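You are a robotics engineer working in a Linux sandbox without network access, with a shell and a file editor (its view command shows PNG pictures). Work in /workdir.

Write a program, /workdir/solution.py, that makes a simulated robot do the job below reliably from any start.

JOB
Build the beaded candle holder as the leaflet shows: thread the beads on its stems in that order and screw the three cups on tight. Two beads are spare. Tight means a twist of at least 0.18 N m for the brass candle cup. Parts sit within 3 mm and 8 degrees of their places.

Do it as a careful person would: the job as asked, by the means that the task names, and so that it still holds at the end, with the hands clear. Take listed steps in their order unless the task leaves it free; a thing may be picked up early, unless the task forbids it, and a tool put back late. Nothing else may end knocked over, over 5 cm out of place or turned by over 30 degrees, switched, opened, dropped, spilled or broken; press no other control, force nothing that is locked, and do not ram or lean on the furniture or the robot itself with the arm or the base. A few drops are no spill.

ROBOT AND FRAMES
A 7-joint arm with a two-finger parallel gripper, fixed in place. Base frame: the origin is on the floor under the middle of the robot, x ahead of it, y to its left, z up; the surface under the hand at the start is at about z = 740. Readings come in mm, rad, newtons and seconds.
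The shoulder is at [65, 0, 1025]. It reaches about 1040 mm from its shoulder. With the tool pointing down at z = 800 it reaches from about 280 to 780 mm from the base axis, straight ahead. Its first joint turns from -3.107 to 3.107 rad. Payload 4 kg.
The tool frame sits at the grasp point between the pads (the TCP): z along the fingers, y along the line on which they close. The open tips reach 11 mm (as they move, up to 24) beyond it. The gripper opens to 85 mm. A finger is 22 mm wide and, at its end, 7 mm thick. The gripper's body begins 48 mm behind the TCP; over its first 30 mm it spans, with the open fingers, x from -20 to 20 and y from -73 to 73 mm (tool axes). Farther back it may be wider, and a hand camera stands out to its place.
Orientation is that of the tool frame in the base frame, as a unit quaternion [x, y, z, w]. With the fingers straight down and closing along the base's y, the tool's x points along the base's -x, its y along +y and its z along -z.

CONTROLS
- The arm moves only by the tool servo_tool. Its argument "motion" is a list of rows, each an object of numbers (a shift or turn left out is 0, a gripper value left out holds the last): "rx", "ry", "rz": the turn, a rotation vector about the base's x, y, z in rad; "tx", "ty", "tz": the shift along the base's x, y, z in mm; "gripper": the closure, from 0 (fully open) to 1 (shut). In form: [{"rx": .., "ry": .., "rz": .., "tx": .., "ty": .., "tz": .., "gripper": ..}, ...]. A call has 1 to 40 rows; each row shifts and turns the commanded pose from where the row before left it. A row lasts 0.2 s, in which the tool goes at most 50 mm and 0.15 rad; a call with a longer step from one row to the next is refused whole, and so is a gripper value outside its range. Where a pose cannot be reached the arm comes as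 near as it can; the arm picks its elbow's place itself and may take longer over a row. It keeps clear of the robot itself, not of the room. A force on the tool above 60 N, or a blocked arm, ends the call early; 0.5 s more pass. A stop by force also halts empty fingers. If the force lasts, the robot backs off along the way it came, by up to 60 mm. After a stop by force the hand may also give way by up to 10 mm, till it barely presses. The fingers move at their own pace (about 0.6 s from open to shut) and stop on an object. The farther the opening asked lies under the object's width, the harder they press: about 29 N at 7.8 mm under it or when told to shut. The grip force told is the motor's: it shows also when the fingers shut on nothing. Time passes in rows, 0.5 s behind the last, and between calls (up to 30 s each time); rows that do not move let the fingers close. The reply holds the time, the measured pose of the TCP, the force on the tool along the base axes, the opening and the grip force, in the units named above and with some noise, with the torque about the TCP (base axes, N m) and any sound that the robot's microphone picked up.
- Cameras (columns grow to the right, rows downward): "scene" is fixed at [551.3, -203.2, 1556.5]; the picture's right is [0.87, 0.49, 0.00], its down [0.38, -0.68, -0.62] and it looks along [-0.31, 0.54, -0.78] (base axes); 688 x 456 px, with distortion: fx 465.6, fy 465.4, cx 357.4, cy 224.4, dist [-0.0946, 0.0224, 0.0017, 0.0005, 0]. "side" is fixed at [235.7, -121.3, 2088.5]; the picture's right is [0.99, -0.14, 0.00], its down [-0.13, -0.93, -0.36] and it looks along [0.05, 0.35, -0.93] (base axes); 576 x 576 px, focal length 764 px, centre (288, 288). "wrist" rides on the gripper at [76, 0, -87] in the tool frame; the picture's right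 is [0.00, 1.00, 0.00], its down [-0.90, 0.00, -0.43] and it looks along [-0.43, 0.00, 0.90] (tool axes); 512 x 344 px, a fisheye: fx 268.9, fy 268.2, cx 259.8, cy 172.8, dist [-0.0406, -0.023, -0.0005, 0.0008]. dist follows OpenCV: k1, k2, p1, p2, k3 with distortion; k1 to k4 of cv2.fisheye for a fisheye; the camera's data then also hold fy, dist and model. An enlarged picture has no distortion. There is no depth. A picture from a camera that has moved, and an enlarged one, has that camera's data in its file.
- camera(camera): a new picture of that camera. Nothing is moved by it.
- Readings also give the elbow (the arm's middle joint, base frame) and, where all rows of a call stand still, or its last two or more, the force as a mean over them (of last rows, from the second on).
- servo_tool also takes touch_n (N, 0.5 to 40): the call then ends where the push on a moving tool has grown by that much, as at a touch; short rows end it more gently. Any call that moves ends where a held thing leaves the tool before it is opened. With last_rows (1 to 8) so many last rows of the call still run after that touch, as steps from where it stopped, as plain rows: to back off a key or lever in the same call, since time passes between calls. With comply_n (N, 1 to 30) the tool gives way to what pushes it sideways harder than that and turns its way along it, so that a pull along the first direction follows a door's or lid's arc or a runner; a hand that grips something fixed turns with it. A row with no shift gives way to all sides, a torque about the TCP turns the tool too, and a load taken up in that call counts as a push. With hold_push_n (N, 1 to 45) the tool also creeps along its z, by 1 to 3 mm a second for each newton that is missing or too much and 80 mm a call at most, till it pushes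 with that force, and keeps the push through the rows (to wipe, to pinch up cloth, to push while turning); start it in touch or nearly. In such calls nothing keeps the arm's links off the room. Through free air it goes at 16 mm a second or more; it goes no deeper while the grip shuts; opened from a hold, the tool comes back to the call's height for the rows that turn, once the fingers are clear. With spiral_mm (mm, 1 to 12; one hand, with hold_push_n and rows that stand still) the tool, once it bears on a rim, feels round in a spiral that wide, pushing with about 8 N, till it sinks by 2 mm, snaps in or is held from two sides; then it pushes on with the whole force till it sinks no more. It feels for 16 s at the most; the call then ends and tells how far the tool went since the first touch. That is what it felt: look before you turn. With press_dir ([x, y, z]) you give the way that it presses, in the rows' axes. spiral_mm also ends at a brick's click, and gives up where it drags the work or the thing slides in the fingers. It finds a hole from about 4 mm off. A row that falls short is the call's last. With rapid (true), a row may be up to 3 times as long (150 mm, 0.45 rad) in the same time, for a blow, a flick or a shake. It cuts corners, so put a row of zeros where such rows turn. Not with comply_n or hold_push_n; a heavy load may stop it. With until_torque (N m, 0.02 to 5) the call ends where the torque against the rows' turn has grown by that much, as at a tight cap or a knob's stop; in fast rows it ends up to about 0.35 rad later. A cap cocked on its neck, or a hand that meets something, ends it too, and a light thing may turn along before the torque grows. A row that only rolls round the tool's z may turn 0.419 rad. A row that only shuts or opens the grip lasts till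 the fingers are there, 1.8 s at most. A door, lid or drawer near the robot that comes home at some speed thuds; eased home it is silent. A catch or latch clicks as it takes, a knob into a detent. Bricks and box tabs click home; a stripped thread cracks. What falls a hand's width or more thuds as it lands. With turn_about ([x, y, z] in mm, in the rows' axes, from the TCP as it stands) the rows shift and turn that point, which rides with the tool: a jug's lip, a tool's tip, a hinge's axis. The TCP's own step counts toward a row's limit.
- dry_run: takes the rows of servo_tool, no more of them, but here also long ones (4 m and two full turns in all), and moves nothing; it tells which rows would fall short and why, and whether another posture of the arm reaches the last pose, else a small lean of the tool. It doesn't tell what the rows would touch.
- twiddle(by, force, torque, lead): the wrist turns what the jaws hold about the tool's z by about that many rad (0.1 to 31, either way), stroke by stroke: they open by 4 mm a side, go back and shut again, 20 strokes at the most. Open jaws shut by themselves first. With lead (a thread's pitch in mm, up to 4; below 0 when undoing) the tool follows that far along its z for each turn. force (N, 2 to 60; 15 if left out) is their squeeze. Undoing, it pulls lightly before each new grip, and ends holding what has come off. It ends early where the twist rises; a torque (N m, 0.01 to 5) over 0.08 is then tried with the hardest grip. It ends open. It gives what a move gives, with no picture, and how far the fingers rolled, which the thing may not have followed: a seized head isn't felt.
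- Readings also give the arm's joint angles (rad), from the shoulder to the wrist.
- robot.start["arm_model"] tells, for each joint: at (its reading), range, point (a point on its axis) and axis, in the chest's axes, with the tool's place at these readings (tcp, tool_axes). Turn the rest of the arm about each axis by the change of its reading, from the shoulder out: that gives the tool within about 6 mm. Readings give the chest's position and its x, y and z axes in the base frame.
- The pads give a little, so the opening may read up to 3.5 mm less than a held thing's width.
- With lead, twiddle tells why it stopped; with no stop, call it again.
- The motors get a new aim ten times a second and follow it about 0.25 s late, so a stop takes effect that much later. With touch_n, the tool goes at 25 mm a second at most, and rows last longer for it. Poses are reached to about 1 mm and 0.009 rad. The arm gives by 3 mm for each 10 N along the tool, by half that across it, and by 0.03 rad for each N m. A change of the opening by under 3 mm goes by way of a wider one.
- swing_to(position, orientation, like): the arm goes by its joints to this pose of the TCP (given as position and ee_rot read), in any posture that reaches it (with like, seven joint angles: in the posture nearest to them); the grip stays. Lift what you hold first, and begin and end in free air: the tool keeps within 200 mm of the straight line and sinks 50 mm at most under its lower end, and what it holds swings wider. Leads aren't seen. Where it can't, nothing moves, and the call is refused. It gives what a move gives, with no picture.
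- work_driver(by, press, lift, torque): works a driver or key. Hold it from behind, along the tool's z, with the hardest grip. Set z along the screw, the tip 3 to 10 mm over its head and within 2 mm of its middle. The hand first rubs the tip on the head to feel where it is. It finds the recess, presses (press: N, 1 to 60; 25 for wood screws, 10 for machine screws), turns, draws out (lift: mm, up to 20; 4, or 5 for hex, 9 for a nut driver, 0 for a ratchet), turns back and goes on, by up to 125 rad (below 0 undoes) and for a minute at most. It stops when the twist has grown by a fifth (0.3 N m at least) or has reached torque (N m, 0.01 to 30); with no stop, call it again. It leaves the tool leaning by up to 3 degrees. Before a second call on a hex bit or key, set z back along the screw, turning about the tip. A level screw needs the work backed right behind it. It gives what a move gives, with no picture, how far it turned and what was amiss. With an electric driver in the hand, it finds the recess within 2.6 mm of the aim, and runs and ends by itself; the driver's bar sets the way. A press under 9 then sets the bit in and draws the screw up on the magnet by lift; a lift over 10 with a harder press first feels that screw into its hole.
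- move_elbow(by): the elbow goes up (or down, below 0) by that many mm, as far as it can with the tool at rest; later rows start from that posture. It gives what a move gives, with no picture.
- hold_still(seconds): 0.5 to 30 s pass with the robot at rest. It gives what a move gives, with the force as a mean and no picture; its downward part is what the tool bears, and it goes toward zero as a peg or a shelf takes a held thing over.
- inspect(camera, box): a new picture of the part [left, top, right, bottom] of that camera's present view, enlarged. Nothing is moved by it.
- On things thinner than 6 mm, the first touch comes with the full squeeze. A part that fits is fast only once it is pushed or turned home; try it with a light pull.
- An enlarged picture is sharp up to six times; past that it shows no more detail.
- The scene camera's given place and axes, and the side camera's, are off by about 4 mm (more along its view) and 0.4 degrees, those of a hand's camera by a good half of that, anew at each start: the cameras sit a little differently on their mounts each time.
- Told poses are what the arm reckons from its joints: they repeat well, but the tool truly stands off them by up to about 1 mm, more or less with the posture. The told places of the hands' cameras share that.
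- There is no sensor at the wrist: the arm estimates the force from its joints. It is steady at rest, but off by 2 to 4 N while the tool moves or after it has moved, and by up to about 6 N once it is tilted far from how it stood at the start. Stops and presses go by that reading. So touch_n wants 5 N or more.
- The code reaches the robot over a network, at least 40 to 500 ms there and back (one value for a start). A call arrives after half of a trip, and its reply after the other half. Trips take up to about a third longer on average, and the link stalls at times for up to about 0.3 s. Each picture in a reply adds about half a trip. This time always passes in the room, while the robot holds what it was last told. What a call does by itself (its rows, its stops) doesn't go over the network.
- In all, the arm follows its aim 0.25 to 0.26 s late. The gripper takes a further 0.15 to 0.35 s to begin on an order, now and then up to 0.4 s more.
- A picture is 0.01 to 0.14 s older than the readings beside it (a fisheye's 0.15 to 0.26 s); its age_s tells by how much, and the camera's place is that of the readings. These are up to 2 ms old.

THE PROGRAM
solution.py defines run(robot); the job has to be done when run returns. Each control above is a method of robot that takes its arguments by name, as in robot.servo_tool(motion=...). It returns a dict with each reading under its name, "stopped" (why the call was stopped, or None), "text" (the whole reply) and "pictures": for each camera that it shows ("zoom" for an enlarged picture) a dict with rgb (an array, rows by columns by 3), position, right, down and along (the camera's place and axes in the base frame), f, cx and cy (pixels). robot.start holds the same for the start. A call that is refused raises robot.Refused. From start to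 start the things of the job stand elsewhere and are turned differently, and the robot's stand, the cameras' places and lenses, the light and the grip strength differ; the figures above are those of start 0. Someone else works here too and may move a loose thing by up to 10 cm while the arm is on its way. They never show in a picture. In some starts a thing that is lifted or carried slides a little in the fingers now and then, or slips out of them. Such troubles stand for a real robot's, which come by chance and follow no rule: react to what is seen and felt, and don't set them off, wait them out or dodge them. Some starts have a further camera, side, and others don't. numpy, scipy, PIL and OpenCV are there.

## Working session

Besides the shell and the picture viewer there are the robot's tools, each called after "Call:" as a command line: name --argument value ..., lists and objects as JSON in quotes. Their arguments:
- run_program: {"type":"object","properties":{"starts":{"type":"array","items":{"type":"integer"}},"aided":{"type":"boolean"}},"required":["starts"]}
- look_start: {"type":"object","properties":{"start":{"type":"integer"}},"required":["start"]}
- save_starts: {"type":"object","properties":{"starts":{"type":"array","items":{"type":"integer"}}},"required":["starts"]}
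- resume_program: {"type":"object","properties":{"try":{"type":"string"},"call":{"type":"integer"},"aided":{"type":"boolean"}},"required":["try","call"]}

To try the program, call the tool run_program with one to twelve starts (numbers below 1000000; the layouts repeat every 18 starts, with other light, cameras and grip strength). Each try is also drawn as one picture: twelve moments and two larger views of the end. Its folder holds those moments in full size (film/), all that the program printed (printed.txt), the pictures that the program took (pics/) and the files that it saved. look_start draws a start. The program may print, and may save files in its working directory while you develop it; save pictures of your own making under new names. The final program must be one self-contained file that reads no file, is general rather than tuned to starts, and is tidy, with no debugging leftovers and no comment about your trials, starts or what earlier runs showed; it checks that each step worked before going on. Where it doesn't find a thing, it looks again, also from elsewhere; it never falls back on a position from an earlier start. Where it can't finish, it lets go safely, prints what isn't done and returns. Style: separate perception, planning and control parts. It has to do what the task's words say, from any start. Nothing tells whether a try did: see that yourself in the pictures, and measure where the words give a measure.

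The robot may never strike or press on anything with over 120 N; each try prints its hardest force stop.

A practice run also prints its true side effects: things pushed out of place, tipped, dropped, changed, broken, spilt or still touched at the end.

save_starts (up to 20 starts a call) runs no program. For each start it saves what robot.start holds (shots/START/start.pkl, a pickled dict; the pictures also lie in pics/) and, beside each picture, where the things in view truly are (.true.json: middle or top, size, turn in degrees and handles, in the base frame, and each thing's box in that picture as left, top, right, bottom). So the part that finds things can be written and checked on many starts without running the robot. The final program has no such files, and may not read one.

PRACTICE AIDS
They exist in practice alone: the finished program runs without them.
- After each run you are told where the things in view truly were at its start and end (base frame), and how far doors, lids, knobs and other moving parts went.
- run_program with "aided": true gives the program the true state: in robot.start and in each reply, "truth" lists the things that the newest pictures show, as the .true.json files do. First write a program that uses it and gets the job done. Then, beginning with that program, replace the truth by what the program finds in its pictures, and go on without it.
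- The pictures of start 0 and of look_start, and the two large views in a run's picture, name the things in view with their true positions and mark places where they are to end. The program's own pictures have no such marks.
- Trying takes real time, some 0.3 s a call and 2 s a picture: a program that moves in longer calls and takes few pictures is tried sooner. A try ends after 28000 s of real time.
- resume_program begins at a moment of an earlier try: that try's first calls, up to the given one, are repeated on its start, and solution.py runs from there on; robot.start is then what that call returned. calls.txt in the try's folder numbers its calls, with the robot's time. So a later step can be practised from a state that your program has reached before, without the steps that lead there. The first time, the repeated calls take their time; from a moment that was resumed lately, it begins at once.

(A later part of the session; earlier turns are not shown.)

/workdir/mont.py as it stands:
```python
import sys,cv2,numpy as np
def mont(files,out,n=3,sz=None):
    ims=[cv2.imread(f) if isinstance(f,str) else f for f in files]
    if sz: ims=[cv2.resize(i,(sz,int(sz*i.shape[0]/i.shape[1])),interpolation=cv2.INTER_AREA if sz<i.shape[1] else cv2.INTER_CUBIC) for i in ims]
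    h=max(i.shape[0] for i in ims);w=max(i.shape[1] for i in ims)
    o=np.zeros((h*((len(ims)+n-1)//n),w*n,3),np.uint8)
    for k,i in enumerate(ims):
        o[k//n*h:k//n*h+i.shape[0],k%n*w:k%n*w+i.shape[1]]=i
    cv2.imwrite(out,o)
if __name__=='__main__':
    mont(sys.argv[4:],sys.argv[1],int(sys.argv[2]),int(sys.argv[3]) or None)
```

```bash
cd /workdir && cat src/40_parts.py
```

```text
def ramp(x, low, high):
    return np.clip((x - low) / (high - low), 0, 1)


def tints(colours, grey):
    """For logarithmic colours: the saturation, and how well each fits each coloured kind of part."""
    chroma = -np.diff(colours, axis=-1) - grey
    hue, saturation = np.degrees(np.arctan2(chroma[..., 1], chroma[..., 0])), np.linalg.norm(chroma, axis=-1)
    return saturation, {name: ramp(np.abs((hue - middle + 180) % 360 - 180), half + 5, half - 5)
                        * ramp(saturation, least, least + 0.15) for name, (middle, half, least) in HUES.items()}


class TopView:
    """A wide picture redrawn as seen from straight above, at the height of the loose parts' middles."""
    STEP, HEIGHT, STEEPEST = 2.0, 12.0, deg(54)

    def __init__(self, view, bench, held=None):
        self.view, self.bench, self.eye = view, bench, view.camera.p
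        span = min(460.0, (self.eye[2] - bench.level) * np.tan(self.STEEPEST))
        offsets = np.arange(-span, span, self.STEP)
        self.cells = grid(self.eye[0] + offsets, self.eye[1] + offsets, bench.level + self.HEIGHT)
        colours, shown = log_colours(view, self.cells)
        balls = np.vstack([bench.stem_balls(stem) + [0, 0, 0, 1.5] for stem in range(3)])
        if held:
            balls = np.vstack([balls, balls_at(view.hand.pose.to_world(held.pose.p), held.kind.ball + 6)])
        self.valid = (shown & ~blocked(view, self.cells, balls) & ~bench.behind_board(self.eye, self.cells)
                      & (unit(self.eye - self.cells)[..., 2] > np.cos(self.STEEPEST)) & bench.in_work_area(self.cells))
        foot = bench.on_foot(self.at_height(self.cells, FOOT[2]), 3) | bench.on_foot(self.at_height(self.cells, 0), 3)
        chroma = -np.diff(colours, axis=-1)
        self.wood = self.valid & ~foot & (np.linalg.norm(chroma - WOOD, axis=-1) < 0.16)
        wood = np.median(colours[self.wood], axis=0) if self.wood.sum() > 300 else 5.0 - np.r_[0, np.cumsum(WOOD)] + 0.24
        self.grey = GREY - np.diff(wood) - WOOD
        saturation, self.fits = tints(colours, self.grey)
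        light = colours.mean(-1) - wood.mean()
        self.dark = ramp(light, -0.45, -0.7) * ~foot
        self.fits["black"] = ramp(light, -0.6, -0.9) * ramp(saturation, 0.4, 0.25) * ~foot
        self.fits["pink"] *= ramp(light, -0.5, -0.3)
        self.coloured = np.max(list(self.fits.values()), axis=0)
        pale = ramp(saturation, 0.2, 0.12)
        self.white = self.standing_out(colours, 11, 20, 0.5 * foot) * self.mean(pale, self.disc(11))[0]
        busy, share = self.mean(np.maximum(self.coloured, pale * ramp(light, 0.05, 0.15) * ~foot), self.disc(14))
        self.vacant = (share > 0.97) & (np.maximum(busy, 0.5 * cv2.dilate(self.white, self.disc(8).astype(np.uint8))) < 0.17)
        self.wood &= (light > -0.3) & (self.coloured < 0.3)

    def at_height(self, points, height):
        """Where the lines of sight through the points are so high above the table."""
        return self.eye + (points - self.eye) * (self.eye[2] - self.bench.level - height) / np.maximum(self.eye[2] - points[..., 2:], 1)

    def disc(self, outer, inner=-1.0):
        reach = int(outer / self.STEP)
        radius = np.hypot(*np.mgrid[-reach:reach + 1, -reach:reach + 1]) * self.STEP
        return ((radius <= outer) & (radius > inner)).astype(np.float32)

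    def mean(self, layer, kernel):
        """The mean of a layer over the valid cells under a kernel, and the share of them that is valid."""
        total, share = (cv2.filter2D(image.astype(np.float32), -1, kernel / kernel.sum(), borderType=cv2.BORDER_CONSTANT)
                        for image in (layer * self.valid, self.valid))
        return total / np.maximum(share, 1e-3), share

    def standing_out(self, colours, inner, outer, extra):
        """How clearly each cell is the middle of a disc that is bluer and brighter than its surroundings all round."""
        blue, light = (cv2.GaussianBlur(layer, (0, 0), 0.7) for layer in (colours[..., 2], colours.mean(-1)))
        steps = []
        for angle in np.arange(12) * np.pi / 6:
            near, far = (np.round(heading(angle)[:2] * radius / self.STEP).astype(int) for radius in (inner, outer))
            bluer, brighter = (np.roll(layer, near, (0, 1)) - np.roll(layer, far, (0, 1)) for layer in (blue, light))
            steps.append(ramp(bluer - extra, 0.08, 0.22) * ramp(brighter, 0.02, 0.1))
        return np.mean(steps, axis=0, dtype=np.float32) ** 2

    def at(self, layer, point):
        """The value of a layer where the picture shows a point."""
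        column, row = np.round((self.at_height(point, self.HEIGHT) - self.cells[0, 0])[:2] / self.STEP).astype(int)
        return layer[row, column] if 0 <= min(row, column) and max(row, column) < len(layer) else 0

    def bare_spots(self):
        """Points of the table with nothing but wood around them."""
        bare = cv2.erode(self.wood.astype(np.uint8), self.disc(30).astype(np.uint8), borderValue=0)
        return list(self.at_height(self.cells[::12, ::12][bare[::12, ::12] > 0], 0.0))

    def parts(self):
        """The loose parts that the picture shows."""
        peaks = []
        for name, kind in KINDS.items():
            radius = kind.shape.radius
            layer = self.coloured if name == "white" else self.fits["orange" if name == "cup" else name]
            inner, share = self.mean(layer, self.disc(radius, 3))
            outer, around = self.mean(self.dark if name == "black" else layer, self.disc(radius + 13, radius + 5))
            score = (self.white - 1.5 * inner if name == "white" else inner - 1.2 * outer) * (share > 0.55) * (around > 0.3)
            tops = (score > 0.42) & (score == cv2.dilate(score, self.disc(10).astype(np.uint8)))
            whole = (share > 0.92) & (around > (0.75 if name == "black" else 0.55))
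            peaks += [(float(score[at]) + 0.12 * (name == "cup"), name, at, whole[at]) for at in zip(*np.nonzero(tops))]
        taken, found = [], []
        for score, name, at, whole in sorted(peaks, reverse=True):
            shape, cell = KINDS[name].shape, self.cells[at]
            if all(flat_distance(cell, other) > 0.8 * (shape.radius + radius) for other, radius in taken):
                taken.append((cell, shape.radius))
                place = self.at_height(cell, (FOOT[2] if self.bench.on_foot(cell) else 1.5) + shape.height / 2)
                if whole:
                    detail = self.view.scale(place) * unit(self.eye - place)[2] ** 2
                    found.append(Part(name, Pose(place), detail, {name: score ** 2 * min(detail, 0.7)}))
        return found


def update_parts(bench, top):
    """Merge a top view into the list of loose parts: add new ones, move known ones, drop those that are gone."""
    unseen = list(bench.parts)
    for seen in top.parts():
        known = min(unseen, key=lambda part: flat_distance(part.pose.p, seen.pose.p), default=None)
        away = flat_distance(known.pose.p, seen.pose.p) if known else np.inf
        if away > 0.75 * (seen.kind.shape.radius + (known or seen).kind.shape.radius):
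            bench.parts.append(seen)
            continue
        unseen.remove(known)
        for name, vote in seen.votes.items():
            known.votes[name] = known.votes.get(name, 0.0) + vote
        known.name = max(known.votes, key=known.votes.get)
        if known.name == seen.name and (seen.detail > known.detail or away > 3 + 2.5 / seen.detail):
            known.pose, known.detail = seen.pose, seen.detail
    for part in unseen:
        if top.at(top.vacant, part.pose.p):
            bench.parts.remove(part)


def colour_match(view, name, pose, grey):
    """Whether the surface of a part at that pose has the part's colour, glare left aside."""
    shape = KINDS[name].shape
    facing = (unit(pose.to_local(view.camera.p) - shape.points) * (shape.left + shape.right)).sum(1) > 0.7
    local = shape.points[facing & (np.hypot(*shape.points.T[:2]) > 6)] * 0.94
    colours, shown = log_colours(view, pose.to_world(local))
    colours = colours[shown & view.unhidden(pose.to_world(local), 1.5)]
    if len(colours) < 20:
        return False
    saturation, fits = tints(colours, grey)
    light = colours.mean(-1)
    if name == "white":
        return np.mean((saturation < 0.3) & (light > 4.3)) > 0.7
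    if name == "black":
        return np.mean(saturation < 0.4) > 0.6 and np.mean(light < 4.4) > 0.2
    own, glare = fits["orange" if name == "cup" else name].mean(), np.mean((saturation < 0.4) & (light > 5))
    return own > max(0.12, 0.45 * (1 - glare))


def spun(shape, pose):
    """The poses that differ from this one by a turn about its axis and look different."""
    turns = np.arange(3) * 2 * np.pi / (3 * shape.sides) if shape.faceted else [0.0]
    return [Pose(pose.p, pose.R @ turn(angle * UP)) for angle in turns]


def fit_part(view, name, guesses, within, grey, rise=None, keep=4):
    """The best fit of a part of the right colour among the guessed poses."""
    shape = KINDS[name].shape
    ranked = scan(view, shape, [pose for guess in guesses for pose in spun(shape, guess)], within, rise=rise)
    fits = [refine([view], shape, pose) for _, pose in ranked[:keep]]
    return max((fit for fit in fits if fit.share > 0.3 and colour_match(view, name, fit.pose, grey)),
               key=lambda fit: fit.support + 0.15 * fit.hole, default=Fit(guesses[0]))


def in_doubt(fit, shape, support, hole):
    """A round bead shows much the same outline however it lies: only its hole tells."""
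    return fit.support < support or fit.hole < hole and not (shape.hollow or shape.faceted)


def examine_loose(view, part, bench):
    """The exact pose of a part that lies on the table, or None if it is not there."""
    shape, eye = part.kind.shape, view.camera.p

    def lowered(pose, floor):
        return Pose(eye + (pose.p - eye) * (eye[2] - floor - shape.reach(pose, -UP)) / (eye[2] - pose.p[2]), pose.R)

    floor = bench.level + (FOOT[2] if bench.on_foot(part.pose.p) else 0.0)
    fit = fit_part(view, part.name, [lowered(pose, floor + 2) for pose in (Pose(part.pose.p), part.pose)], 12, bench.grey, UP, 3)
    if in_doubt(fit, shape, 0.75, 0.5):
        leans = (20, 54, 110) if shape.hollow else (20, 50, 70, 90)
        poses = [Pose(part.pose.p, turn(heading(azimuth) * deg(lean)))
                 for lean in leans for azimuth in np.arange(0, 2 * np.pi, np.pi / (4 if lean < 30 else 8))]
        other = fit_part(view, part.name, [lowered(pose, floor + 2) for pose in poses], 12, bench.grey, UP, 8)
        fit = max(fit, other, key=lambda fit: fit.support + 0.15 * fit.hole - 0.03 * (fit is other))
    height = fit.pose.p[2] - shape.reach(fit.pose, -UP) - floor
    print('   loose',part.name,fit.pose.p,'tilt %.0f sup %.2f hole %.2f share %.2f height %.1f'%(np.degrees(angle_between(fit.pose.axis,UP)),fit.support,fit.hole,fit.share,height))
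    if fit.support < 0.42 or not -8 < height < 13:
        return None
    pose = fit.pose if shape.hollow or fit.pose.axis[2] > 0 else Pose(fit.pose.p, fit.pose.R @ turn([np.pi, 0, 0]))
    if angle_between(pose.axis, UP) < deg(4):
        pose = Pose(pose.p, swing(pose.axis, UP) @ pose.R)
    ring = [np.r_[pose.p[:2], floor] + heading(angle) * (shape.radius + 3) for angle in np.arange(24) * np.pi / 12]
    colours, shown = log_colours(view, np.array(ring))
    on_mat = np.mean(tints(colours, bench.grey)[0] < 0.19) > 0.55 and height > 1 and not bench.on_foot(pose.p)
    leaning = deg(7) < angle_between(pose.axis, UP) < deg(35)
    return lowered(pose, floor + (MAT if on_mat and not leaning else 0.0))


def examine_held(view, part, bench, on_stem=False):
    """The fit of the part between the fingers, which may have slid or turned there. A stem hides its hole."""
    tool = view.hand.pose
    fit = fit_part(view, part.name, [tool @ part.pose], 6, bench.grey)
    if in_doubt(fit, part.kind.shape, 0.5, 0.0) if on_stem else in_doubt(fit, part.kind.shape, 0.65, 0.4):
        poses = [tool @ Pose(part.pose.p, turn([0, angle, 0]) @ part.pose.R) for angle in np.radians(np.arange(-90, 90, 12))]
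        other = fit_part(view, part.name, poses, 12, bench.grey, keep=8)
        fit = max(fit, other, key=lambda fit: fit.support + 0.15 * fit.hole - 0.03 * (fit is other))
    return fit


def fit_capped_tip(view, guess, within, grey):
    """A stem's tip near a guess whose height is trusted, judging by the cup that covers it."""
    eye, rise = view.camera.p, UP * (KINDS["cup"].shape.height / 2 - CUP_LEAD_IN - 1)
    fit = fit_part(view, "cup", [Pose(guess + rise)], within, grey, UP)
    return Fit(Pose(eye + (fit.pose.p - eye) * (eye - guess - rise)[2] / (eye - fit.pose.p)[2] - rise), fit.support)


def examine_stack(view, stem, bench):
    """How far above its seat the last part of a stack sits, or None if it is not on the stem."""
    name, seat, best = bench.stacks[stem][-1], bench.seat(stem), None
    shape = KINDS[name].shape
    for gap in np.arange(0, bench.tips[stem][2] - seat.p[2] + shape.height / 2, 6):
        fit = fit_part(view, name, [seat.shifted(UP * gap)], 3, bench.grey, keep=2)
        sight = unit(fit.pose.p - view.camera.p)
        off = fit.pose.p - seat.p
        along = -(off[:2] @ sight[:2]) / (sight[:2] @ sight[:2] + 0.3 ** 2)
        off = off + along * sight
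        if fit.support > 0.4 and np.hypot(*off[:2]) < 3.5 and (best is None or fit.support > best[0] + 0.05):
            best = fit.support, float(off[2])
            print('   stack',name,off,'along %.1f sup %.2f hole %.2f'%(along,fit.support,fit.hole))
            if abs(off[2]) < 4:
                break
```

```bash
cd /workdir && cat src/50_arm_model.py src/55_planner.py
```

```text
# ======================================================================================
# Planning
# ======================================================================================

class Reach:
    """What the arm can reach, and how the tool goes from one pose to the next."""
    MAX_ROLL = deg(140)
    MIN_BEND, MAX_BEND = deg(14), deg(108)

    def __init__(self, start):
        model = start["arm_model"]
        points = np.array(model["point"], float) + start["chest position"]
        self.shoulder = np.r_[points[0, :2], points[1, 2]]
        self.upper = np.linalg.norm(points[3] - points[1])
        self.fore = np.linalg.norm(points[5] - points[3])
        self.hand = np.linalg.norm(np.array(model["tcp"]) - model["point"][5])

    def bearing(self, point):
        return azimuth_of(point - self.shoulder)

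    def radius(self, point):
        return flat_distance(point, self.shoulder)

    def facing(self, pose):
        """Azimuth of the camera's side of the hand, on the branch that the last joint allows."""
        bearing = self.bearing(pose.p - self.hand * pose.axis)
        return bearing + wrap(azimuth_of(pose.R[:, 1]) + np.pi / 2 - bearing)

    def elbow(self, pose):
        """Where the elbow is when it stands as high as it can."""
        line = pose.p - self.hand * pose.axis - self.shoulder
        span, out = np.linalg.norm(line), unit(line)
        along = (self.upper ** 2 - self.fore ** 2 + span ** 2) / (2 * span)
        return self.shoulder + out * along + unit(UP - out * out[2]) * np.sqrt(max(self.upper ** 2 - along ** 2, 0))

    def spare(self, pose, least_bend=MIN_BEND):
        """How far a pose lies inside the arm's limits, in mm or half degrees; negative outside."""
        wrist = pose.p - self.hand * pose.axis
        span = np.linalg.norm(wrist - self.shoulder)
        room = min(self.upper + self.fore - 14 - span, span - 270, self.radius(wrist) - 230)
        if room < 0:
            return room
        bend = angle_between(wrist - self.elbow(pose), pose.axis)
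        roll = abs(self.facing(pose) - self.bearing(wrist))
        return min(room, 2 * np.degrees(min(self.MAX_BEND - bend, bend - least_bend, self.MAX_ROLL - roll)))

    def between(self, a, b):
        """The motion from a to b as a function of 0..1, with its length and its turn."""
        spin = self.facing(b) - self.facing(a)
        rest = Rotation.from_matrix(turn(-spin * UP) @ b.R @ a.R.T).as_rotvec()

        def at(s):
            return Pose(a.p + s * (b.p - a.p), turn(s * spin * UP) @ turn(s * rest) @ a.R)
        return at, float(np.linalg.norm(b.p - a.p)), abs(spin) + float(np.linalg.norm(rest))



@dataclass
class Grasp:
    pose: Pose
    width: float
    opening: float
    cost: float = 0.0

    @property
    def hover(self):
        return self.pose.shifted(-50 * self.pose.axis)


@dataclass
class Threading:
    """The tool's axes that hold a part upright over a stem, and how deep the stem may enter before it is let go."""
    axes: np.ndarray
    held: Part
    tip: np.ndarray
    depth: float = 0.0
    cost: float = 0.0

    def at(self, depth):
        """The tool's pose when the tip is so far inside the part."""
        middle = self.tip + UP * (self.held.kind.shape.height / 2 - depth)
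        return Pose(middle - self.axes @ self.held.pose.p, self.axes)

    def depth_at(self, tool):
        return float(self.at(0).p[2] - tool.p[2])

    def viewing(self, camera):
        """A pose beside the tip, from which the camera (given in the tool frame) sees both tip and part."""
        shape, outward = self.held.kind.shape, heading(azimuth_of(self.axes[:, 1]) + np.pi / 2)
        sight = self.axes @ (self.held.pose.p - camera)
        lean = np.arctan2(sight @ outward, -sight[2])
        back = (self.held.kind.ball + 9) / np.cos(lean) + (14 + shape.height / 2) * np.tan(lean)
        return self.at(-14).shifted(-outward * float(np.clip(back, 8, 45)))


class Planner:
    """Chooses poses and paths that the arm reaches and that keep the hand off everything on the bench."""
    TILTS = np.radians([0, 3, 6, 10, -6, -12, 15, 21, -20, 28, 36, 43, 50])
    LYING_TILTS = np.radians([0, 20, 30, 40, 48, 55, -20, -30, -36, -42])
    MARGIN = 14.0

    def __init__(self, reach, bench, camera):
        self.reach, self.bench, self.camera = reach, bench, camera

    def clearance(self, pose, opening, balls, held=None):
        """The gap between the hand, forearm and held part, and the balls; for the hand's body also the table."""
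        hand = Hand(pose, opening)
        gap = hand.bottoms()[4:].min() - self.bench.level - MAT
        near = balls[np.linalg.norm(balls[:, :3] - (pose.p - 150 * pose.axis), axis=1) < 270]
        if len(near):
            gap = min(gap, (hand.distances(near[:, :3]) - near[:, 3]).min())
            if held:
                gaps = np.linalg.norm(near[:, :3] - pose.to_world(held.pose.p), axis=1) - near[:, 3] - held.kind.ball
                gap = min(gap, gaps.min())
        if len(balls):
            wrist = pose.p - self.reach.hand * pose.axis
            forearm = self.reach.elbow(pose) - wrist
            share = np.clip((balls[:, :3] - wrist) @ forearm / (forearm @ forearm), 0, 1)
            gap = min(gap, (np.linalg.norm(balls[:, :3] - wrist - share[:, None] * forearm, axis=1) - balls[:, 3]).min() - 65)
        return float(gap)

    def is_free(self, pose, opening=85.0, held=None):
        return self.reach.spare(pose) > 4 and self.clearance(pose, opening, self.bench.balls(), held) > self.MARGIN

    def route(self, start, goal, opening, held=None):
        """The poses to go through, the goal being the last, or None. The wrist passes through straight only if need be."""
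        return self._route(start, goal, opening, held, Reach.MIN_BEND) or self._route(start, goal, opening, held, 0.0)

    def _route(self, start, goal, opening, held, least_bend):
        balls = self.bench.balls()
        ends = [(pose, self.clearance(pose, opening, balls, held), min(0, self.reach.spare(pose))) for pose in (start, goal)]
        checked = {}

        def allowed(pose):
            away = [np.linalg.norm(pose.p - end.p) for end, _, _ in ends]
            margin = min(self.MARGIN, *(gap - 2.5 + 0.15 * d for d, (_, gap, _) in zip(away, ends)))
            slack = min(0, *(spare - 3 + 0.05 * d for d, (_, _, spare) in zip(away, ends)))
            return self.reach.spare(pose, least_bend) >= slack and self.clearance(pose, opening, balls, held) >= margin

        def open_way(a, b):
            if (id(a), id(b)) not in checked:
                at, length, angle = self.reach.between(a, b)
                shares = np.linspace(0, 1, int(max(length / 10, angle / 0.07)) + 2)
                checked[id(a), id(b)] = all(allowed(at(s)) for s in np.r_[shares[::4], shares])
            return checked[id(a), id(b)]

        def exits(pose):
            lifts = [UP * (self.bench.level + height - pose.p[2]) for height in (130, 190, 250, 340)]
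            moves = [lift for lift in lifts if lift[2] > 10] + [-pose.axis * back for back in (40, 120, 220)]
            return [[]] + [[pose.shifted(move)] for move in moves]

        hubs = [[]] + [[self.lookout(self.reach.bearing(pose.p), radius, height)]
                       for pose in (start, goal) for radius, height in ((520, 250), (470, 360))]
        hubs += [hubs[1] + hubs[3], hubs[2] + hubs[4]]
        paths = [a + hub + b + [goal] for a, hub, b in itertools.product(exits(start), hubs, exits(goal))]
        paths.sort(key=lambda path: sum(np.linalg.norm(a.p - b.p) + 70 for a, b in zip([start] + path, path)))
        return next((path for path in paths if all(open_way(a, b) for a, b in zip([start] + path, path))), None)

    def lookout(self, bearing, radius, height, tilt=0.0):
        place = self.reach.shoulder + heading(bearing) * radius
        return Pose(np.r_[place[:2], self.bench.level + height], tool_axes(bearing, tilt))

    def views_of(self, point, distance, turns, tilts, opening=85.0, held=None):
        """Free poses that have the point so far from the camera, a little above the middle of the picture."""
        ahead = self.camera + distance * heading(0) * -np.sin(deg(17)) + distance * UP * np.cos(deg(17))
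        for swivel, tilt in itertools.product(turns, tilts):
            axes = tool_axes(self.reach.bearing(point) + deg(swivel), deg(tilt))
            pose = Pose(point - axes @ ahead, axes)
            if self.is_free(pose, opening, held):
                yield pose

    @staticmethod
    def favourite(part):
        """The side from which to come at a part; it changes after each failure."""
        return deg((0, 50, -50, 95, -95)[part.failures % 5])

    def _pinch(self, axes, contact, width, floors):
        """The tool's pose that has the contact well inside the pads and the finger tips above the floors."""
        tip = Hand.tip(width)
        spots = grid(np.arange(-7, 8.0), [0.0])[0, :, None] + UP * (tip - np.arange(1.0, 17.5, 0.5))[:, None]
        corners = np.array([(x, y * (width / 2 + 9), tip) for x in (-11, 11) for y in (-1, 1)])
        free = np.ones(spots.shape[:2], bool)
        for point, normal in floors:
            free &= (contact - point) @ normal - spots @ (axes.T @ normal) + (corners @ (axes.T @ normal)).min() >= 1.9
        if not free.any():
            return None, 0.0
        inset = tip - spots[..., 2]
        hold = np.where(free, 1 / (1.6 / (11 - np.abs(spots[..., 0])) + 1 / inset) - 0.08 * np.abs(spots[..., 0]), -9)
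        best = np.unravel_index(hold.argmax(), hold.shape)
        return Pose(contact - axes @ spots[best], axes), float(hold[best])

    def _pinches(self, part):
        """Ways to take a part between the pads, before any look at the things around it."""
        kind, pose = part.kind, part.pose
        bearing, table = self.reach.bearing(pose.p), (UP * self.bench.level, UP)
        if pose.axis[2] > np.cos(deg(35)):
            floors = [table, (pose.to_world(UP * kind.floor), pose.axis)]
            ways = [(swing(UP, pose.axis) @ tool_axes(bearing + swivel, tilt), kind.hold, kind.width)
                    for swivel in np.radians(np.arange(-135, 136, 15)) for tilt in self.TILTS]
        else:
            floors = [table, (pose.p - UP * kind.shape.reach(pose, -UP), UP)]
            if part.name == "cup":
                floors.append((pose.to_world(UP * kind.floor), pose.axis))
            along = azimuth_of(pose.axis)
            ways = [(tool_axes(along + swivel, tilt), kind.hold, kind.width)
                    for swivel in np.radians([0, 180, 8, -8, 172, -172]) for tilt in self.LYING_TILTS]
            if part.name != "cup" and abs(pose.axis[2]) < 0.3:
                ways += [(tool_axes(along + swivel, tilt), 0.0, kind.shape.height)
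                         for swivel in (np.pi / 2, -np.pi / 2) for tilt in self.TILTS]
        for axes, hold, width in ways:
            tool, firmness = self._pinch(axes, pose.to_world(UP * hold), width, floors)
            if tool and min(self.reach.spare(tool), self.reach.spare(tool.shifted(-50 * tool.axis))) > 3:
                swivel = abs(self.reach.facing(tool) - bearing - self.favourite(part))
                yield Grasp(tool, width, width + 16, swivel / deg(50) + angle_between(tool.axis, -UP) / deg(12)
                            + max(0.0, 2.5 - firmness) + max(0.0, 15 - self.reach.spare(tool)) / 5)

    def grasp(self, part, stem, present=None):
        """The best way to take a part that is to go on a stem; a hand that is already `present` is rather kept."""
        balls, best, onward = self.bench.balls(without=part), None, {}
        grasps = list(self._pinches(part))
        if present:
            for grasp in grasps:
                grasp.cost += min(1.0, Rotation.from_matrix(present.R.T @ grasp.pose.R).magnitude() / deg(12))
        for grasp in sorted(grasps, key=lambda grasp: grasp.cost):
            if best and grasp.cost >= best.cost:
                break
            way = [grasp.pose.shifted(-back * grasp.pose.axis) for back in (0, 12, 25, 50)]
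            for spread in (16, 10):
                gap = min(self.clearance(pose, grasp.width + spread, balls) for pose in way)
                if gap > 5:
                    break
            if gap < 1:
                continue
            held = Part(part.name, upended(part.name, grasp.pose.inverse() @ part.pose))
            key = tuple(np.round(held.pose.axis, 1))
            if key not in onward:
                threading = self.threading(held, stem)
                onward[key] = threading.cost if threading else 7 + self.landing_cost(held)
            grasp.opening = grasp.width + spread
            grasp.cost += onward[key] + max(0.0, 12 - gap) ** 2 / 12 + (16 - spread) / 6
            if best is None or grasp.cost < best.cost:
                best = grasp
        return best

    def threading(self, held, stem):
        """How to bring a held part down a stem, or None if it lies too askew in the fingers."""
        axis, shape, tip = held.pose.axis, held.kind.shape, self.bench.tips[stem]
        tilt = np.arctan2(axis[0], -axis[2])
        if held.name == "cup":
            if angle_between(axis, -UP) > deg(4) or np.hypot(*held.pose.p[:2]) > 2.5:
                return None
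        elif not deg(-44) < tilt < deg(57) or abs(axis[1]) > np.sin(deg(18)):
            return None
        top, balls = self.bench.stack_top(stem), self.bench.balls()
        on_stem = np.linalg.norm(balls[:, :2] - tip[:2], axis=1) < 1
        balls = balls[~(on_stem & (balls[:, 3] > 5) & (balls[:, 2] > top - 30))]
        opening, best = held.kind.width + 14, None
        for away, swivel in sorted((abs(s - self.favourite(held)), s) for s in np.radians(np.arange(-120, 121, 15))):
            cost = away / deg(60) + max(0.0, -tilt - deg(15)) / deg(8) + max(0.0, tilt - deg(35)) / deg(10)
            if best and cost >= best.cost:
                break
            axes = tool_axes(azimuth_of(self.bench.holder.R[:, 1]) + swivel, tilt)
            plan = Threading(swing(axes @ axis, UP) @ axes, held, tip)
            lowest = Hand(plan.at(0), held.kind.width).bottoms()[:2].min()
            deepest = CUP_LEAD_IN + 2 if held.name == "cup" else min(52.0, tip[2] - top - 2, lowest - top - 2)
            gap = min(self.clearance(plan.viewing(self.camera), opening, balls), self.clearance(plan.at(0), opening, balls))
            for depth in np.linspace(deepest / 6, deepest, 6):
                deeper = self.clearance(plan.at(depth), opening, balls)
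                if deeper < 4:
                    break
                plan.depth, gap = float(depth), min(gap, deeper)
            spare = min(self.reach.spare(pose) for pose in (plan.viewing(self.camera), plan.at(-45), plan.at(plan.depth)))
            if gap < 4 or spare < 3 or plan.depth < min(deepest - 0.1, shape.height + 2):
                continue
            plan.cost = cost + (deepest - plan.depth) / 15 + max(0.0, 10 - gap) / 4 + max(0.0, 15 - spare) / 8
            if best is None or plan.cost < best.cost:
                best = plan
        return best

    def dish_grasp(self, stem):
        """The pads on the rim of a cup's dish, where they have the longest lever."""
        cup, width = self.bench.seat(stem).p, 2 * KINDS["cup"].shape.radius
        return Grasp(Pose(cup + UP * (Hand.tip(width) - 11.2), tool_axes(self.reach.bearing(cup))), width, width + 16)

    @staticmethod
    def _landing(held):
        """The tool's tilt for putting a held part down, and by how much the part then misses standing upright."""
        axis = held.pose.axis
        tilt = float(np.clip(np.arctan2(axis[0], -axis[2]), deg(-40), deg(54)))
        return tilt, angle_between(tool_axes(0, tilt) @ axis, UP)

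    def landing_cost(self, held):
        tilt, askew = self._landing(held)
        return 25.0 if askew > deg(20) else abs(tilt) / deg(40) + askew / deg(3)

    def landing(self, held, present):
        """The tool's pose that stands a held part on a bare spot, else lays it there pointing at the robot."""
        tilt, askew = self._landing(held)
        standing = askew < deg(32 if held.name == "cup" else 22) or abs(tilt) < deg(30) and askew < deg(40)
        balls, options = self.bench.balls(), []
        for spot, swivel in itertools.product(self.bench.spots.values(), np.radians(np.arange(-135, 136, 22.5))):
            bearing = self.reach.bearing(spot)
            axes = tool_axes(bearing + swivel, tilt if standing else 0.0)
            axis = axes @ held.pose.axis
            if standing:
                axes = swing(axis, unit(UP + heading(azimuth_of(axes[:, 0])) * (axis @ heading(azimuth_of(axes[:, 0])))
                                        * (abs(tilt) > deg(39)))) @ axes
            elif held.name != "cup":
                axes = swing(axis, unit(axis * [1, 1, 0])) @ axes
            part = Pose(np.zeros(3), axes @ held.pose.R)
            pose = Pose(spot + UP * held.kind.shape.reach(part, -UP) - axes @ held.pose.p, axes)
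            pose = pose.shifted(UP * max(0.0, spot[2] + 1 - Hand(pose, held.kind.width).bottoms().min()))
            spare = min(self.reach.spare(pose), self.reach.spare(pose.shifted(UP * 50)))
            if spare > 8:
                crosswise = 0.0 if standing else 4 * abs(np.cross(part.axis, heading(bearing))[2])
                options.append((abs(swivel) / deg(60) + flat_distance(spot, present.p) / 400 + crosswise
                                + abs(self.reach.radius(spot) - 570) / 80, len(options), pose))
        for margin, (_, _, pose) in itertools.product((16, 8), sorted(options)):
            way = (pose, pose.shifted(UP * 50), pose.shifted(-50 * pose.axis))
            if all(self.clearance(p, held.kind.width + 16, balls, held) > margin for p in way):
                return pose
        return None


def upended(name, pose):
    """A bead is the same from both ends: in the tool frame, let its axis point toward the hand."""
    if name != "cup" and pose.axis[2] > 0:
        return Pose(pose.p, pose.R @ turn([np.pi, 0, 0]))
    return pose
```

```bash
cd /workdir && cat src/70_control.py; cat devrec.py dev.py lg.py brief.py
```

```text
# ======================================================================================
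# Control
# ======================================================================================

class Trouble(Exception):
    """A step did not go as planned; unless that is final, the job looks again and tries anew."""

    def __init__(self, reason, final=False):
        super().__init__(reason)
        self.final = final


class Arm:
    """Moves the tool, works the fingers and takes pictures."""
    FULL_OPENING = 85.0
    WRENCH_STEP = 0.08

    def __init__(self, robot):
        self.robot, self.reach = robot, Reach(robot.start)
        self.note(robot.start, steady=False)
        self.lens = robot.start["pictures"]["wrist"]
        self.mount = self.pose.inverse() @ View(self.lens).told
        self.correction = Pose(np.zeros(3))
        self.unwound = False

    def call(self, control, **arguments):
        try:
            return getattr(self.robot, control)(**arguments)
        except self.robot.Refused as refusal:
            raise Trouble(f"{control} was refused: {refusal}") from refusal

    def note(self, reply, steady=True):
        """Take in a reply. Rows count from the commanded pose, so that is tracked beside the measured one."""
        self.reply = reply
        self.pose = Pose(np.array(reply["position"], float), Rotation.from_quat(reply["ee_rot"]).as_matrix())
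        self.opening = float(reply["opening"])
        if steady and not reply["stopped"] and self.miss(self.command) < 2.5:
            lag = Rotation.from_matrix(self.pose.R @ self.command.R.T).as_rotvec()
            self.command = Pose(self.command.p + 0.1 * (self.pose.p - self.command.p), turn(0.1 * lag) @ self.command.R)
        else:
            self.command = self.pose
        return reply

    def miss(self, goal):
        """Distance from a goal, a degree counting as much as a millimetre."""
        angle = Rotation.from_matrix(self.pose.R @ goal.R.T).magnitude()
        return max(float(np.linalg.norm(self.pose.p - goal.p)), float(np.degrees(angle)))

    @staticmethod
    def row(a, b):
        values = np.r_[b.p - a.p, Rotation.from_matrix(b.R @ a.R.T).as_rotvec()]
        return dict(zip(("tx", "ty", "tz", "rx", "ry", "rz"), map(float, values)))

    def steps(self, goals, pace):
        """Poses 0.2 s apart that ease in and out of each goal."""
        poses = [self.command]
        for goal in goals:
            at, length, angle = self.reach.between(poses[-1], goal)
            for count in itertools.count(1):
                ramp = np.minimum(np.minimum(np.arange(1, count + 1), np.arange(count, 0, -1)) * 0.34, 1.0)
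                if ramp.sum() >= max(length / pace, angle / 0.14):
                    break
            poses += [at(s) for s in np.cumsum(ramp) / ramp.sum()]
        return poses

    def follow(self, goals, opening=None, pace=45.0, rest=0, **options):
        """Go through the goals in turn. Returns why the move was stopped, or None."""
        poses = self.steps(goals, pace)
        poses += [poses[-1]] * rest
        for first in range(0, len(poses) - 1, 40):
            stretch = [self.command] + poses[first + 1:first + 41]
            rows = [self.row(a, b) for a, b in zip(stretch, stretch[1:])]
            if opening is not None:
                rows[0]["gripper"] = self.closure(opening)
            self.command = stretch[-1]
            stopped = self.note(self.call("servo_tool", motion=rows, **options))["stopped"]
            if stopped:
                return stopped
            if self.miss(stretch[-1]) > 5:
                return "the arm fell short"
        return None

    def go(self, *goals, **options):
        stopped = self.follow(goals, **options)
        if stopped:
            raise Trouble(stopped)

    def feel_toward(self, goal, pace, force=6.0):
        """Move gently until the goal or a touch. Returns whether the move ended early."""
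        return self.follow([goal], pace=pace, rest=1, touch_n=force) is not None

    def closure(self, opening):
        return float(np.clip(1 - opening / self.FULL_OPENING, 0, 1))

    def grip(self, opening):
        self.note(self.call("servo_tool", motion=[{"gripper": self.closure(opening)}]))

    def is_twisted(self):
        """Whether the wrist has flipped over, or a joint along the arm is near its end."""
        joints = self.reply["joint angles"]
        return joints[5] < 0 or abs(joints[4]) > 1.7 or abs(joints[2]) > 2.0 or abs(joints[6]) > 2.9

    def unwind(self, goal):
        """Swing to a pose in the plain elbow-up posture, from which all of the table is in reach."""
        bearing = self.reach.bearing(goal.p)
        like = [bearing, 0.3, 0.0, 1.4, 0.0, 1.4, float(self.reach.facing(goal) - bearing)]
        with contextlib.suppress(Trouble):
            self.note(self.call("swing_to", position=goal.p.tolist(), like=like,
                                orientation=Rotation.from_matrix(goal.R).as_quat().tolist()), steady=False)
            self.unwound = True

    def raise_elbow(self):
        """The elbow creeps sideways as the tool turns. Bring it back up, short of the top, where it would jerk."""
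        sag = self.reach.elbow(self.pose)[2] - self.reply["elbow"][2]
        if sag > 25:
            print('   elbow',round(sag))
            reply = self.call("move_elbow", by=float(sag - 12))
            if np.linalg.norm(reply["position"] - self.pose.p) > 2:
                reply = self.call("hold_still", seconds=1.0)
            self.note(reply)

    def pause(self):
        self.note(self.call("hold_still", seconds=0.5), steady=False)

    def roll(self, angle):
        """Turn the tool about the upright. Returns the twist that it then feels against screwing on."""
        count = max(3, int(abs(angle) / 0.3) + 1)
        return self.note(self.call("servo_tool", motion=[{"rz": angle / count}] * count), steady=False)["moment"][2]

    def spin(self, angle):
        """Screw what stands between the fingers on by that angle, or back, and end open with the wrist centred.

        Returns how far the fingers rolled, and whether the twist rose before that.
        """
        lead = float(np.sign(angle) * THREAD_PITCH)
        reply = self.note(self.call("twiddle", by=angle, force=15, torque=0.25, lead=lead), steady=False)
        if reply["grasp_force"] < 5:
            self.roll(-reply["joint angles"][6])
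        return float(np.sign(angle) * abs(reply.get("fingers rolled", angle))), "twist" in (reply["stopped"] or "")

    def wrench(self, aim):
        """Turn on with the hardest grip until the twist reaches the aim or the pads slip. Returns the twist.

        Single readings scatter and hold the wrist's own friction, so they are averaged and set against a free turn.
        """
        opening, twists = self.opening, []
        self.roll(1.4)
        idle = [self.roll(-self.WRENCH_STEP) for _ in range(7)][1:]
        self.grip(0.0)
        while len(twists) < 16 and (len(twists) < 8 or np.mean(twists[-6:]) - np.mean(idle) < aim):
            twists.append(self.roll(-self.WRENCH_STEP))
        print('   wrench',self.opening,self.reply['grasp_force'],end=' ')
        self.grip(opening)
        idle += [self.roll(-self.WRENCH_STEP) for _ in range(6)]
        print('idle',np.array(idle),'twists',np.array(twists))
        return float(max(np.mean(twists[-6:]), np.mean(twists[-12:])) - np.mean(idle))

    def _view(self, picture):
        return View(picture, self.correction, Hand(self.pose, self.opening))

    def look(self):
        return self._view(self.call("camera", camera="wrist")["pictures"]["wrist"])

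    def look_at_room(self):
        return View(self.call("camera", camera="scene")["pictures"]["scene"])

    def look_closely(self, points, margin):
        """An enlarged picture of the points with so many mm around them."""
        points = np.atleast_2d(points)
        lens = View(self.lens)
        lens.camera = self.pose @ self.mount @ self.correction
        uv = lens.project(points)
        pads = np.array([[margin * lens.scale(p)] for p in points])
        low, high = (uv - pads).min(0), (uv + pads).max(0)
        half = float(np.clip((high - low).max() / 2, 40, lens.size.min() / 2))
        middle = np.clip((low + high) / 2, half, lens.size - half)
        box = [int(v) for v in np.r_[middle - half, middle + half]]
        return self._view(self.call("inspect", camera="wrist", box=box)["pictures"]["zoom"])


import sys, pickle, time, base64, zlib, traceback
STATE=None
class Rec:
    def __init__(s,robot):
        s._r=robot; s.start=robot.start; s.Refused=robot.Refused; s.log=[]; s.last=robot.start; s.tag=''; s.n=0; s.state=lambda:None; s.states={}
    def __getattr__(s,k):
        f=getattr(s._r,k)
        def g(**a):
            s.states[s.n]=s.state()
            s.n+=1
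            r=f(**a)
            if 'position' in r: s.last=r
            if r.get('stopped') or r.get('heard') or k=='twiddle': print(f'   [{s.n} {k} t={r["time"]}]',r.get('stopped'),'|',r.get('heard'),'|',r['position'],r['wrist_force'],r['opening'],r.get('fingers rolled',''))
            for c,p in r.get('pictures',{}).items():
                p=dict(p); p['rgb']=cv2.imencode('.jpg',np.ascontiguousarray(p['rgb'][...,::-1]),[1,95,cv2.IMWRITE_JPEG_SAMPLING_FACTOR,cv2.IMWRITE_JPEG_SAMPLING_FACTOR_444])[1].ravel()
                s.log.append(dict(pic=p,cam=c,tag=s.tag,n=s.n,truth=r.get('truth'),state=s.state(),reply={k:v for k,v in s.last.items() if k not in('pictures','truth','arm_model','text')}))
            return r
        return g
    def save(s):
        start={k:v for k,v in s.start.items() if k!='truth'}; start['pictures']={'wrist':start['pictures']['wrist']}
        s.states['start']=start; s.states[s.n]=s.state()
        pickle.dump(s.log,open('log.pkl','wb')); pickle.dump(s.states,open('states.pkl','wb')); sys.stdout.flush()
def dump(job):
    b=job.bench; P=lambda p:p and (p.p,p.R)
    return dict(level=b.level,holder=P(b.holder),board=P(b.board),tips=list(b.tips),stacks=[list(x) for x in b.stacks],parts=[(p.name,P(p.pose),p.detail) for p in b.parts],cor=P(job.arm.correction),held=job.held and (job.held.name,P(job.held.pose)),grey=b.grey,spots=np.array(list(b.spots.values()),np.float32),tight=set(job.tight))
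def devjob(robot):
    sys.stdout=open('log.txt','w',buffering=1); robot=Rec(robot); np.set_printoptions(precision=2,suppress=True,linewidth=200,floatmode='fixed')
    if STATE: robot.start,st=pickle.loads(zlib.decompress(base64.b64decode(STATE)))
    j=Job(robot); robot.state=lambda:dump(j)
    if STATE:
        b=j.bench; b.holder=Pose(*st['holder']); b.board=Pose(*st['board']); b.tips=list(st['tips']); b.stacks=tuple(st['stacks'])
        b.parts=[Part(n,Pose(*p),d,{n:1.}) for n,p,d in st['parts']]; j.arm.correction=Pose(*st['cor']); j.arm.unwound=j.calibrated=True
        b.grey=st.get('grey',GREY); b.spots={tuple(p[:2]//30):p.astype(float) for p in st.get('spots',[])}; j.tight=st.get('tight',set())
        j.held=st['held'] and Part(st['held'][0],Pose(*st['held'][1]))
        j.arm.note(robot.hold_still(seconds=.5),steady=False)
    return j,robot
import glob,pickle,json,time,sys
def load(*names):
    g={'__name__':'__main__'}
    src=''.join(open(f).read() for f in sorted(glob.glob('/workdir/src/*.py')) if not names or any(n in f for n in names))
    import __main__; exec(compile(src,'sol','exec'),__main__.__dict__)
import numpy as np, cv2
np.set_printoptions(precision=2,suppress=True,linewidth=200)
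def draw(view,shape,pose,im=None,col=(0,255,0),covers=()):
    import __main__ as M
    if im is None: im=np.ascontiguousarray(view.rgb[...,::-1])
    o=M.Outline(view,shape,pose,covers)
    for u in o.uv: cv2.circle(im,(int(round(u[0]*8)),int(round(u[1]*8))),8,col,-1,cv2.LINE_AA,3)
    return im
def loadlog(run):
    L=pickle.load(open(run+'/log.pkl','rb'))
    return L
def viewof(l,state=None):
    import __main__ as M
    p=dict(l['pic']); 
    if p['rgb'].ndim==1: p['rgb']=np.ascontiguousarray(cv2.imdecode(p['rgb'],1)[...,::-1])
    st=state or l['state']; r=l['reply']
    if l['cam'] in('scene','side'): return M.View(p)
    return M.View(p,M.Pose(*st['cor']),M.Hand(toolof(l),r['opening']))
def toolof(l):
    import __main__ as M
    r=l['reply']; return M.Pose(np.array(r['position']),M.Rotation.from_quat(r['ee_rot']).as_matrix())
def benchof(st):
    import __main__ as M
    b=M.Bench(); b.level=st['level']; b.holder=M.Pose(*st['holder']); b.board=M.Pose(*st['board']); b.tips=list(st['tips']); b.stacks=tuple(list(x) for x in st['stacks'])
    b.parts=[M.Part(n,M.Pose(*p),d) for n,p,d in st['parts']]; return b
def truthof(i):
    t=json.load(open(f'/workdir/shots/{i%18}/pics/000_scene.true.json'))
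    return t if isinstance(t,list) else t['things']
def jobof(run,n):
    import __main__ as M
    S=pickle.load(open(run+'/states.pkl','rb')); st=S[n]; start=S['start']
    class R: pass
    r=R(); r.start=start; j=M.Job(r); b=benchof(st); b.spots={tuple(p[:2]//30):p.astype(float) for p in st['spots']}; b.grey=st['grey']
    j.bench=b; j.planner.bench=b; j.arm.correction=M.Pose(*st['cor']); j.held=st['held'] and M.Part(st['held'][0],M.Pose(*st['held'][1]))
    l=[l for l in loadlog(run) if l['n']<=n][-1]; j.arm.pose=j.arm.command=toolof(l); j.arm.opening=l['reply']['opening']
    return j,l
import sys,pickle,cv2,numpy as np
from mont import mont
# lg.py run ncols size idx...
L=pickle.load(open(sys.argv[1]+'/log.pkl','rb'))
if len(sys.argv)<3: print([(i,l['tag'],l['n'],l['cam']) for i,l in enumerate(L)]); sys.exit()
idx=[]
for a in sys.argv[4:]: idx+=list(range(len(L))[slice(*[int(x) if x else None for x in a.split(':')])]) if ':' in a else [int(a)]
ims=[]
for i in idx:
    p=L[i]['pic']['rgb']; im=np.ascontiguousarray(p[...,::-1]) if p.ndim==3 else cv2.imdecode(p,1)
    cv2.putText(im,f"{i} {L[i]['tag']}",(4,20),0,.6,(0,0,0),4); cv2.putText(im,f"{i} {L[i]['tag']}",(4,20),0,.6,(255,255,255),1); ims.append(im)
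mont(ims,'v/a.png',int(sys.argv[2]),int(sys.argv[3]))
import sys,re,numpy as np
for run in sys.argv[1:]:
    print('#####',run); step=''; sup={}; gaps=[]; tips=[]; ins=[]
    for ln in open(run+'/log.txt'):
        ln=ln.rstrip(); w=ln.split()
        if not w: continue
        if w[0]=='==': step=ln; continue
        m=re.search(r'sup (\d\.\d+)',ln); show=False
        if w[0] in('loose','held','stack','tip') and m:
            s=float(m.group(1)); sup.setdefault(w[0],[]).append(s); show=s<(.5 if w[0] in('tip','stack') else .58)
            if w[0]=='held':
                mv=re.search(r'moved (\S+) (\d+)deg',ln); show|=float(mv.group(1))>3.5 or int(mv.group(2))>7
            if w[0]=='loose': show|=int(re.search(r'tilt (\d+)',ln).group(1))>8
            if w[0]=='tip':
                d=np.array(re.search(r'\[(.*?)\]',ln).group(1).split(),float); tips.append(np.hypot(*d[:2])); show|=tips[-1]>1.2
        elif w[0]=='settled': gaps.append(float(w[3]) if w[3]!='None' else np.nan); show=not -3<gaps[-1]<5
        elif w[0]=='inserted':
            d=np.array(re.search(r'\[(.*?)\]',ln).group(1).split(),float); ins.append(np.hypot(*d[:2])); show=ins[-1]>1.6 or float(w[4])-float(w[2])>3.5
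        elif w[0]=='grasp': show=float(w[2])>5
        elif w[0] in('grip','elbow','sight','holder'): show=False
        elif w[0]=='cal' or w[0]=='survey': show=True; ln=ln.replace("'",'').replace('np.float64','').replace('(','').replace(')','').replace(',','')
        elif 'twiddle' in ln: show='None | None' not in ln and 'rose to the torque asked for | None' not in ln
        elif 'changed by as much' in ln: show='cup' not in step; ln=ln[:30]+'touch'+ln[ln.index('|'):]
        elif w[0]=='wrench': show=True; ln=' '.join(w[:3])+' idle %.2f '%np.mean(np.array(re.search(r'idle \[(.*?)\]',ln).group(1).split(),float))+ln[ln.index('twists'):]
        else: show=True
        if show:
            if step and step!=getattr(sys,'ls',None): print(step); sys.ls=step
            print(ln[:230])
    print('  min sup',{k:min(v) for k,v in sup.items()},'gaps %.1f..%.1f'%(np.nanmin(gaps),np.nanmax(gaps)) if gaps else '','tip max %.1f'%max(tips,default=0),'ins max %.1f'%max(ins,default=0))
```

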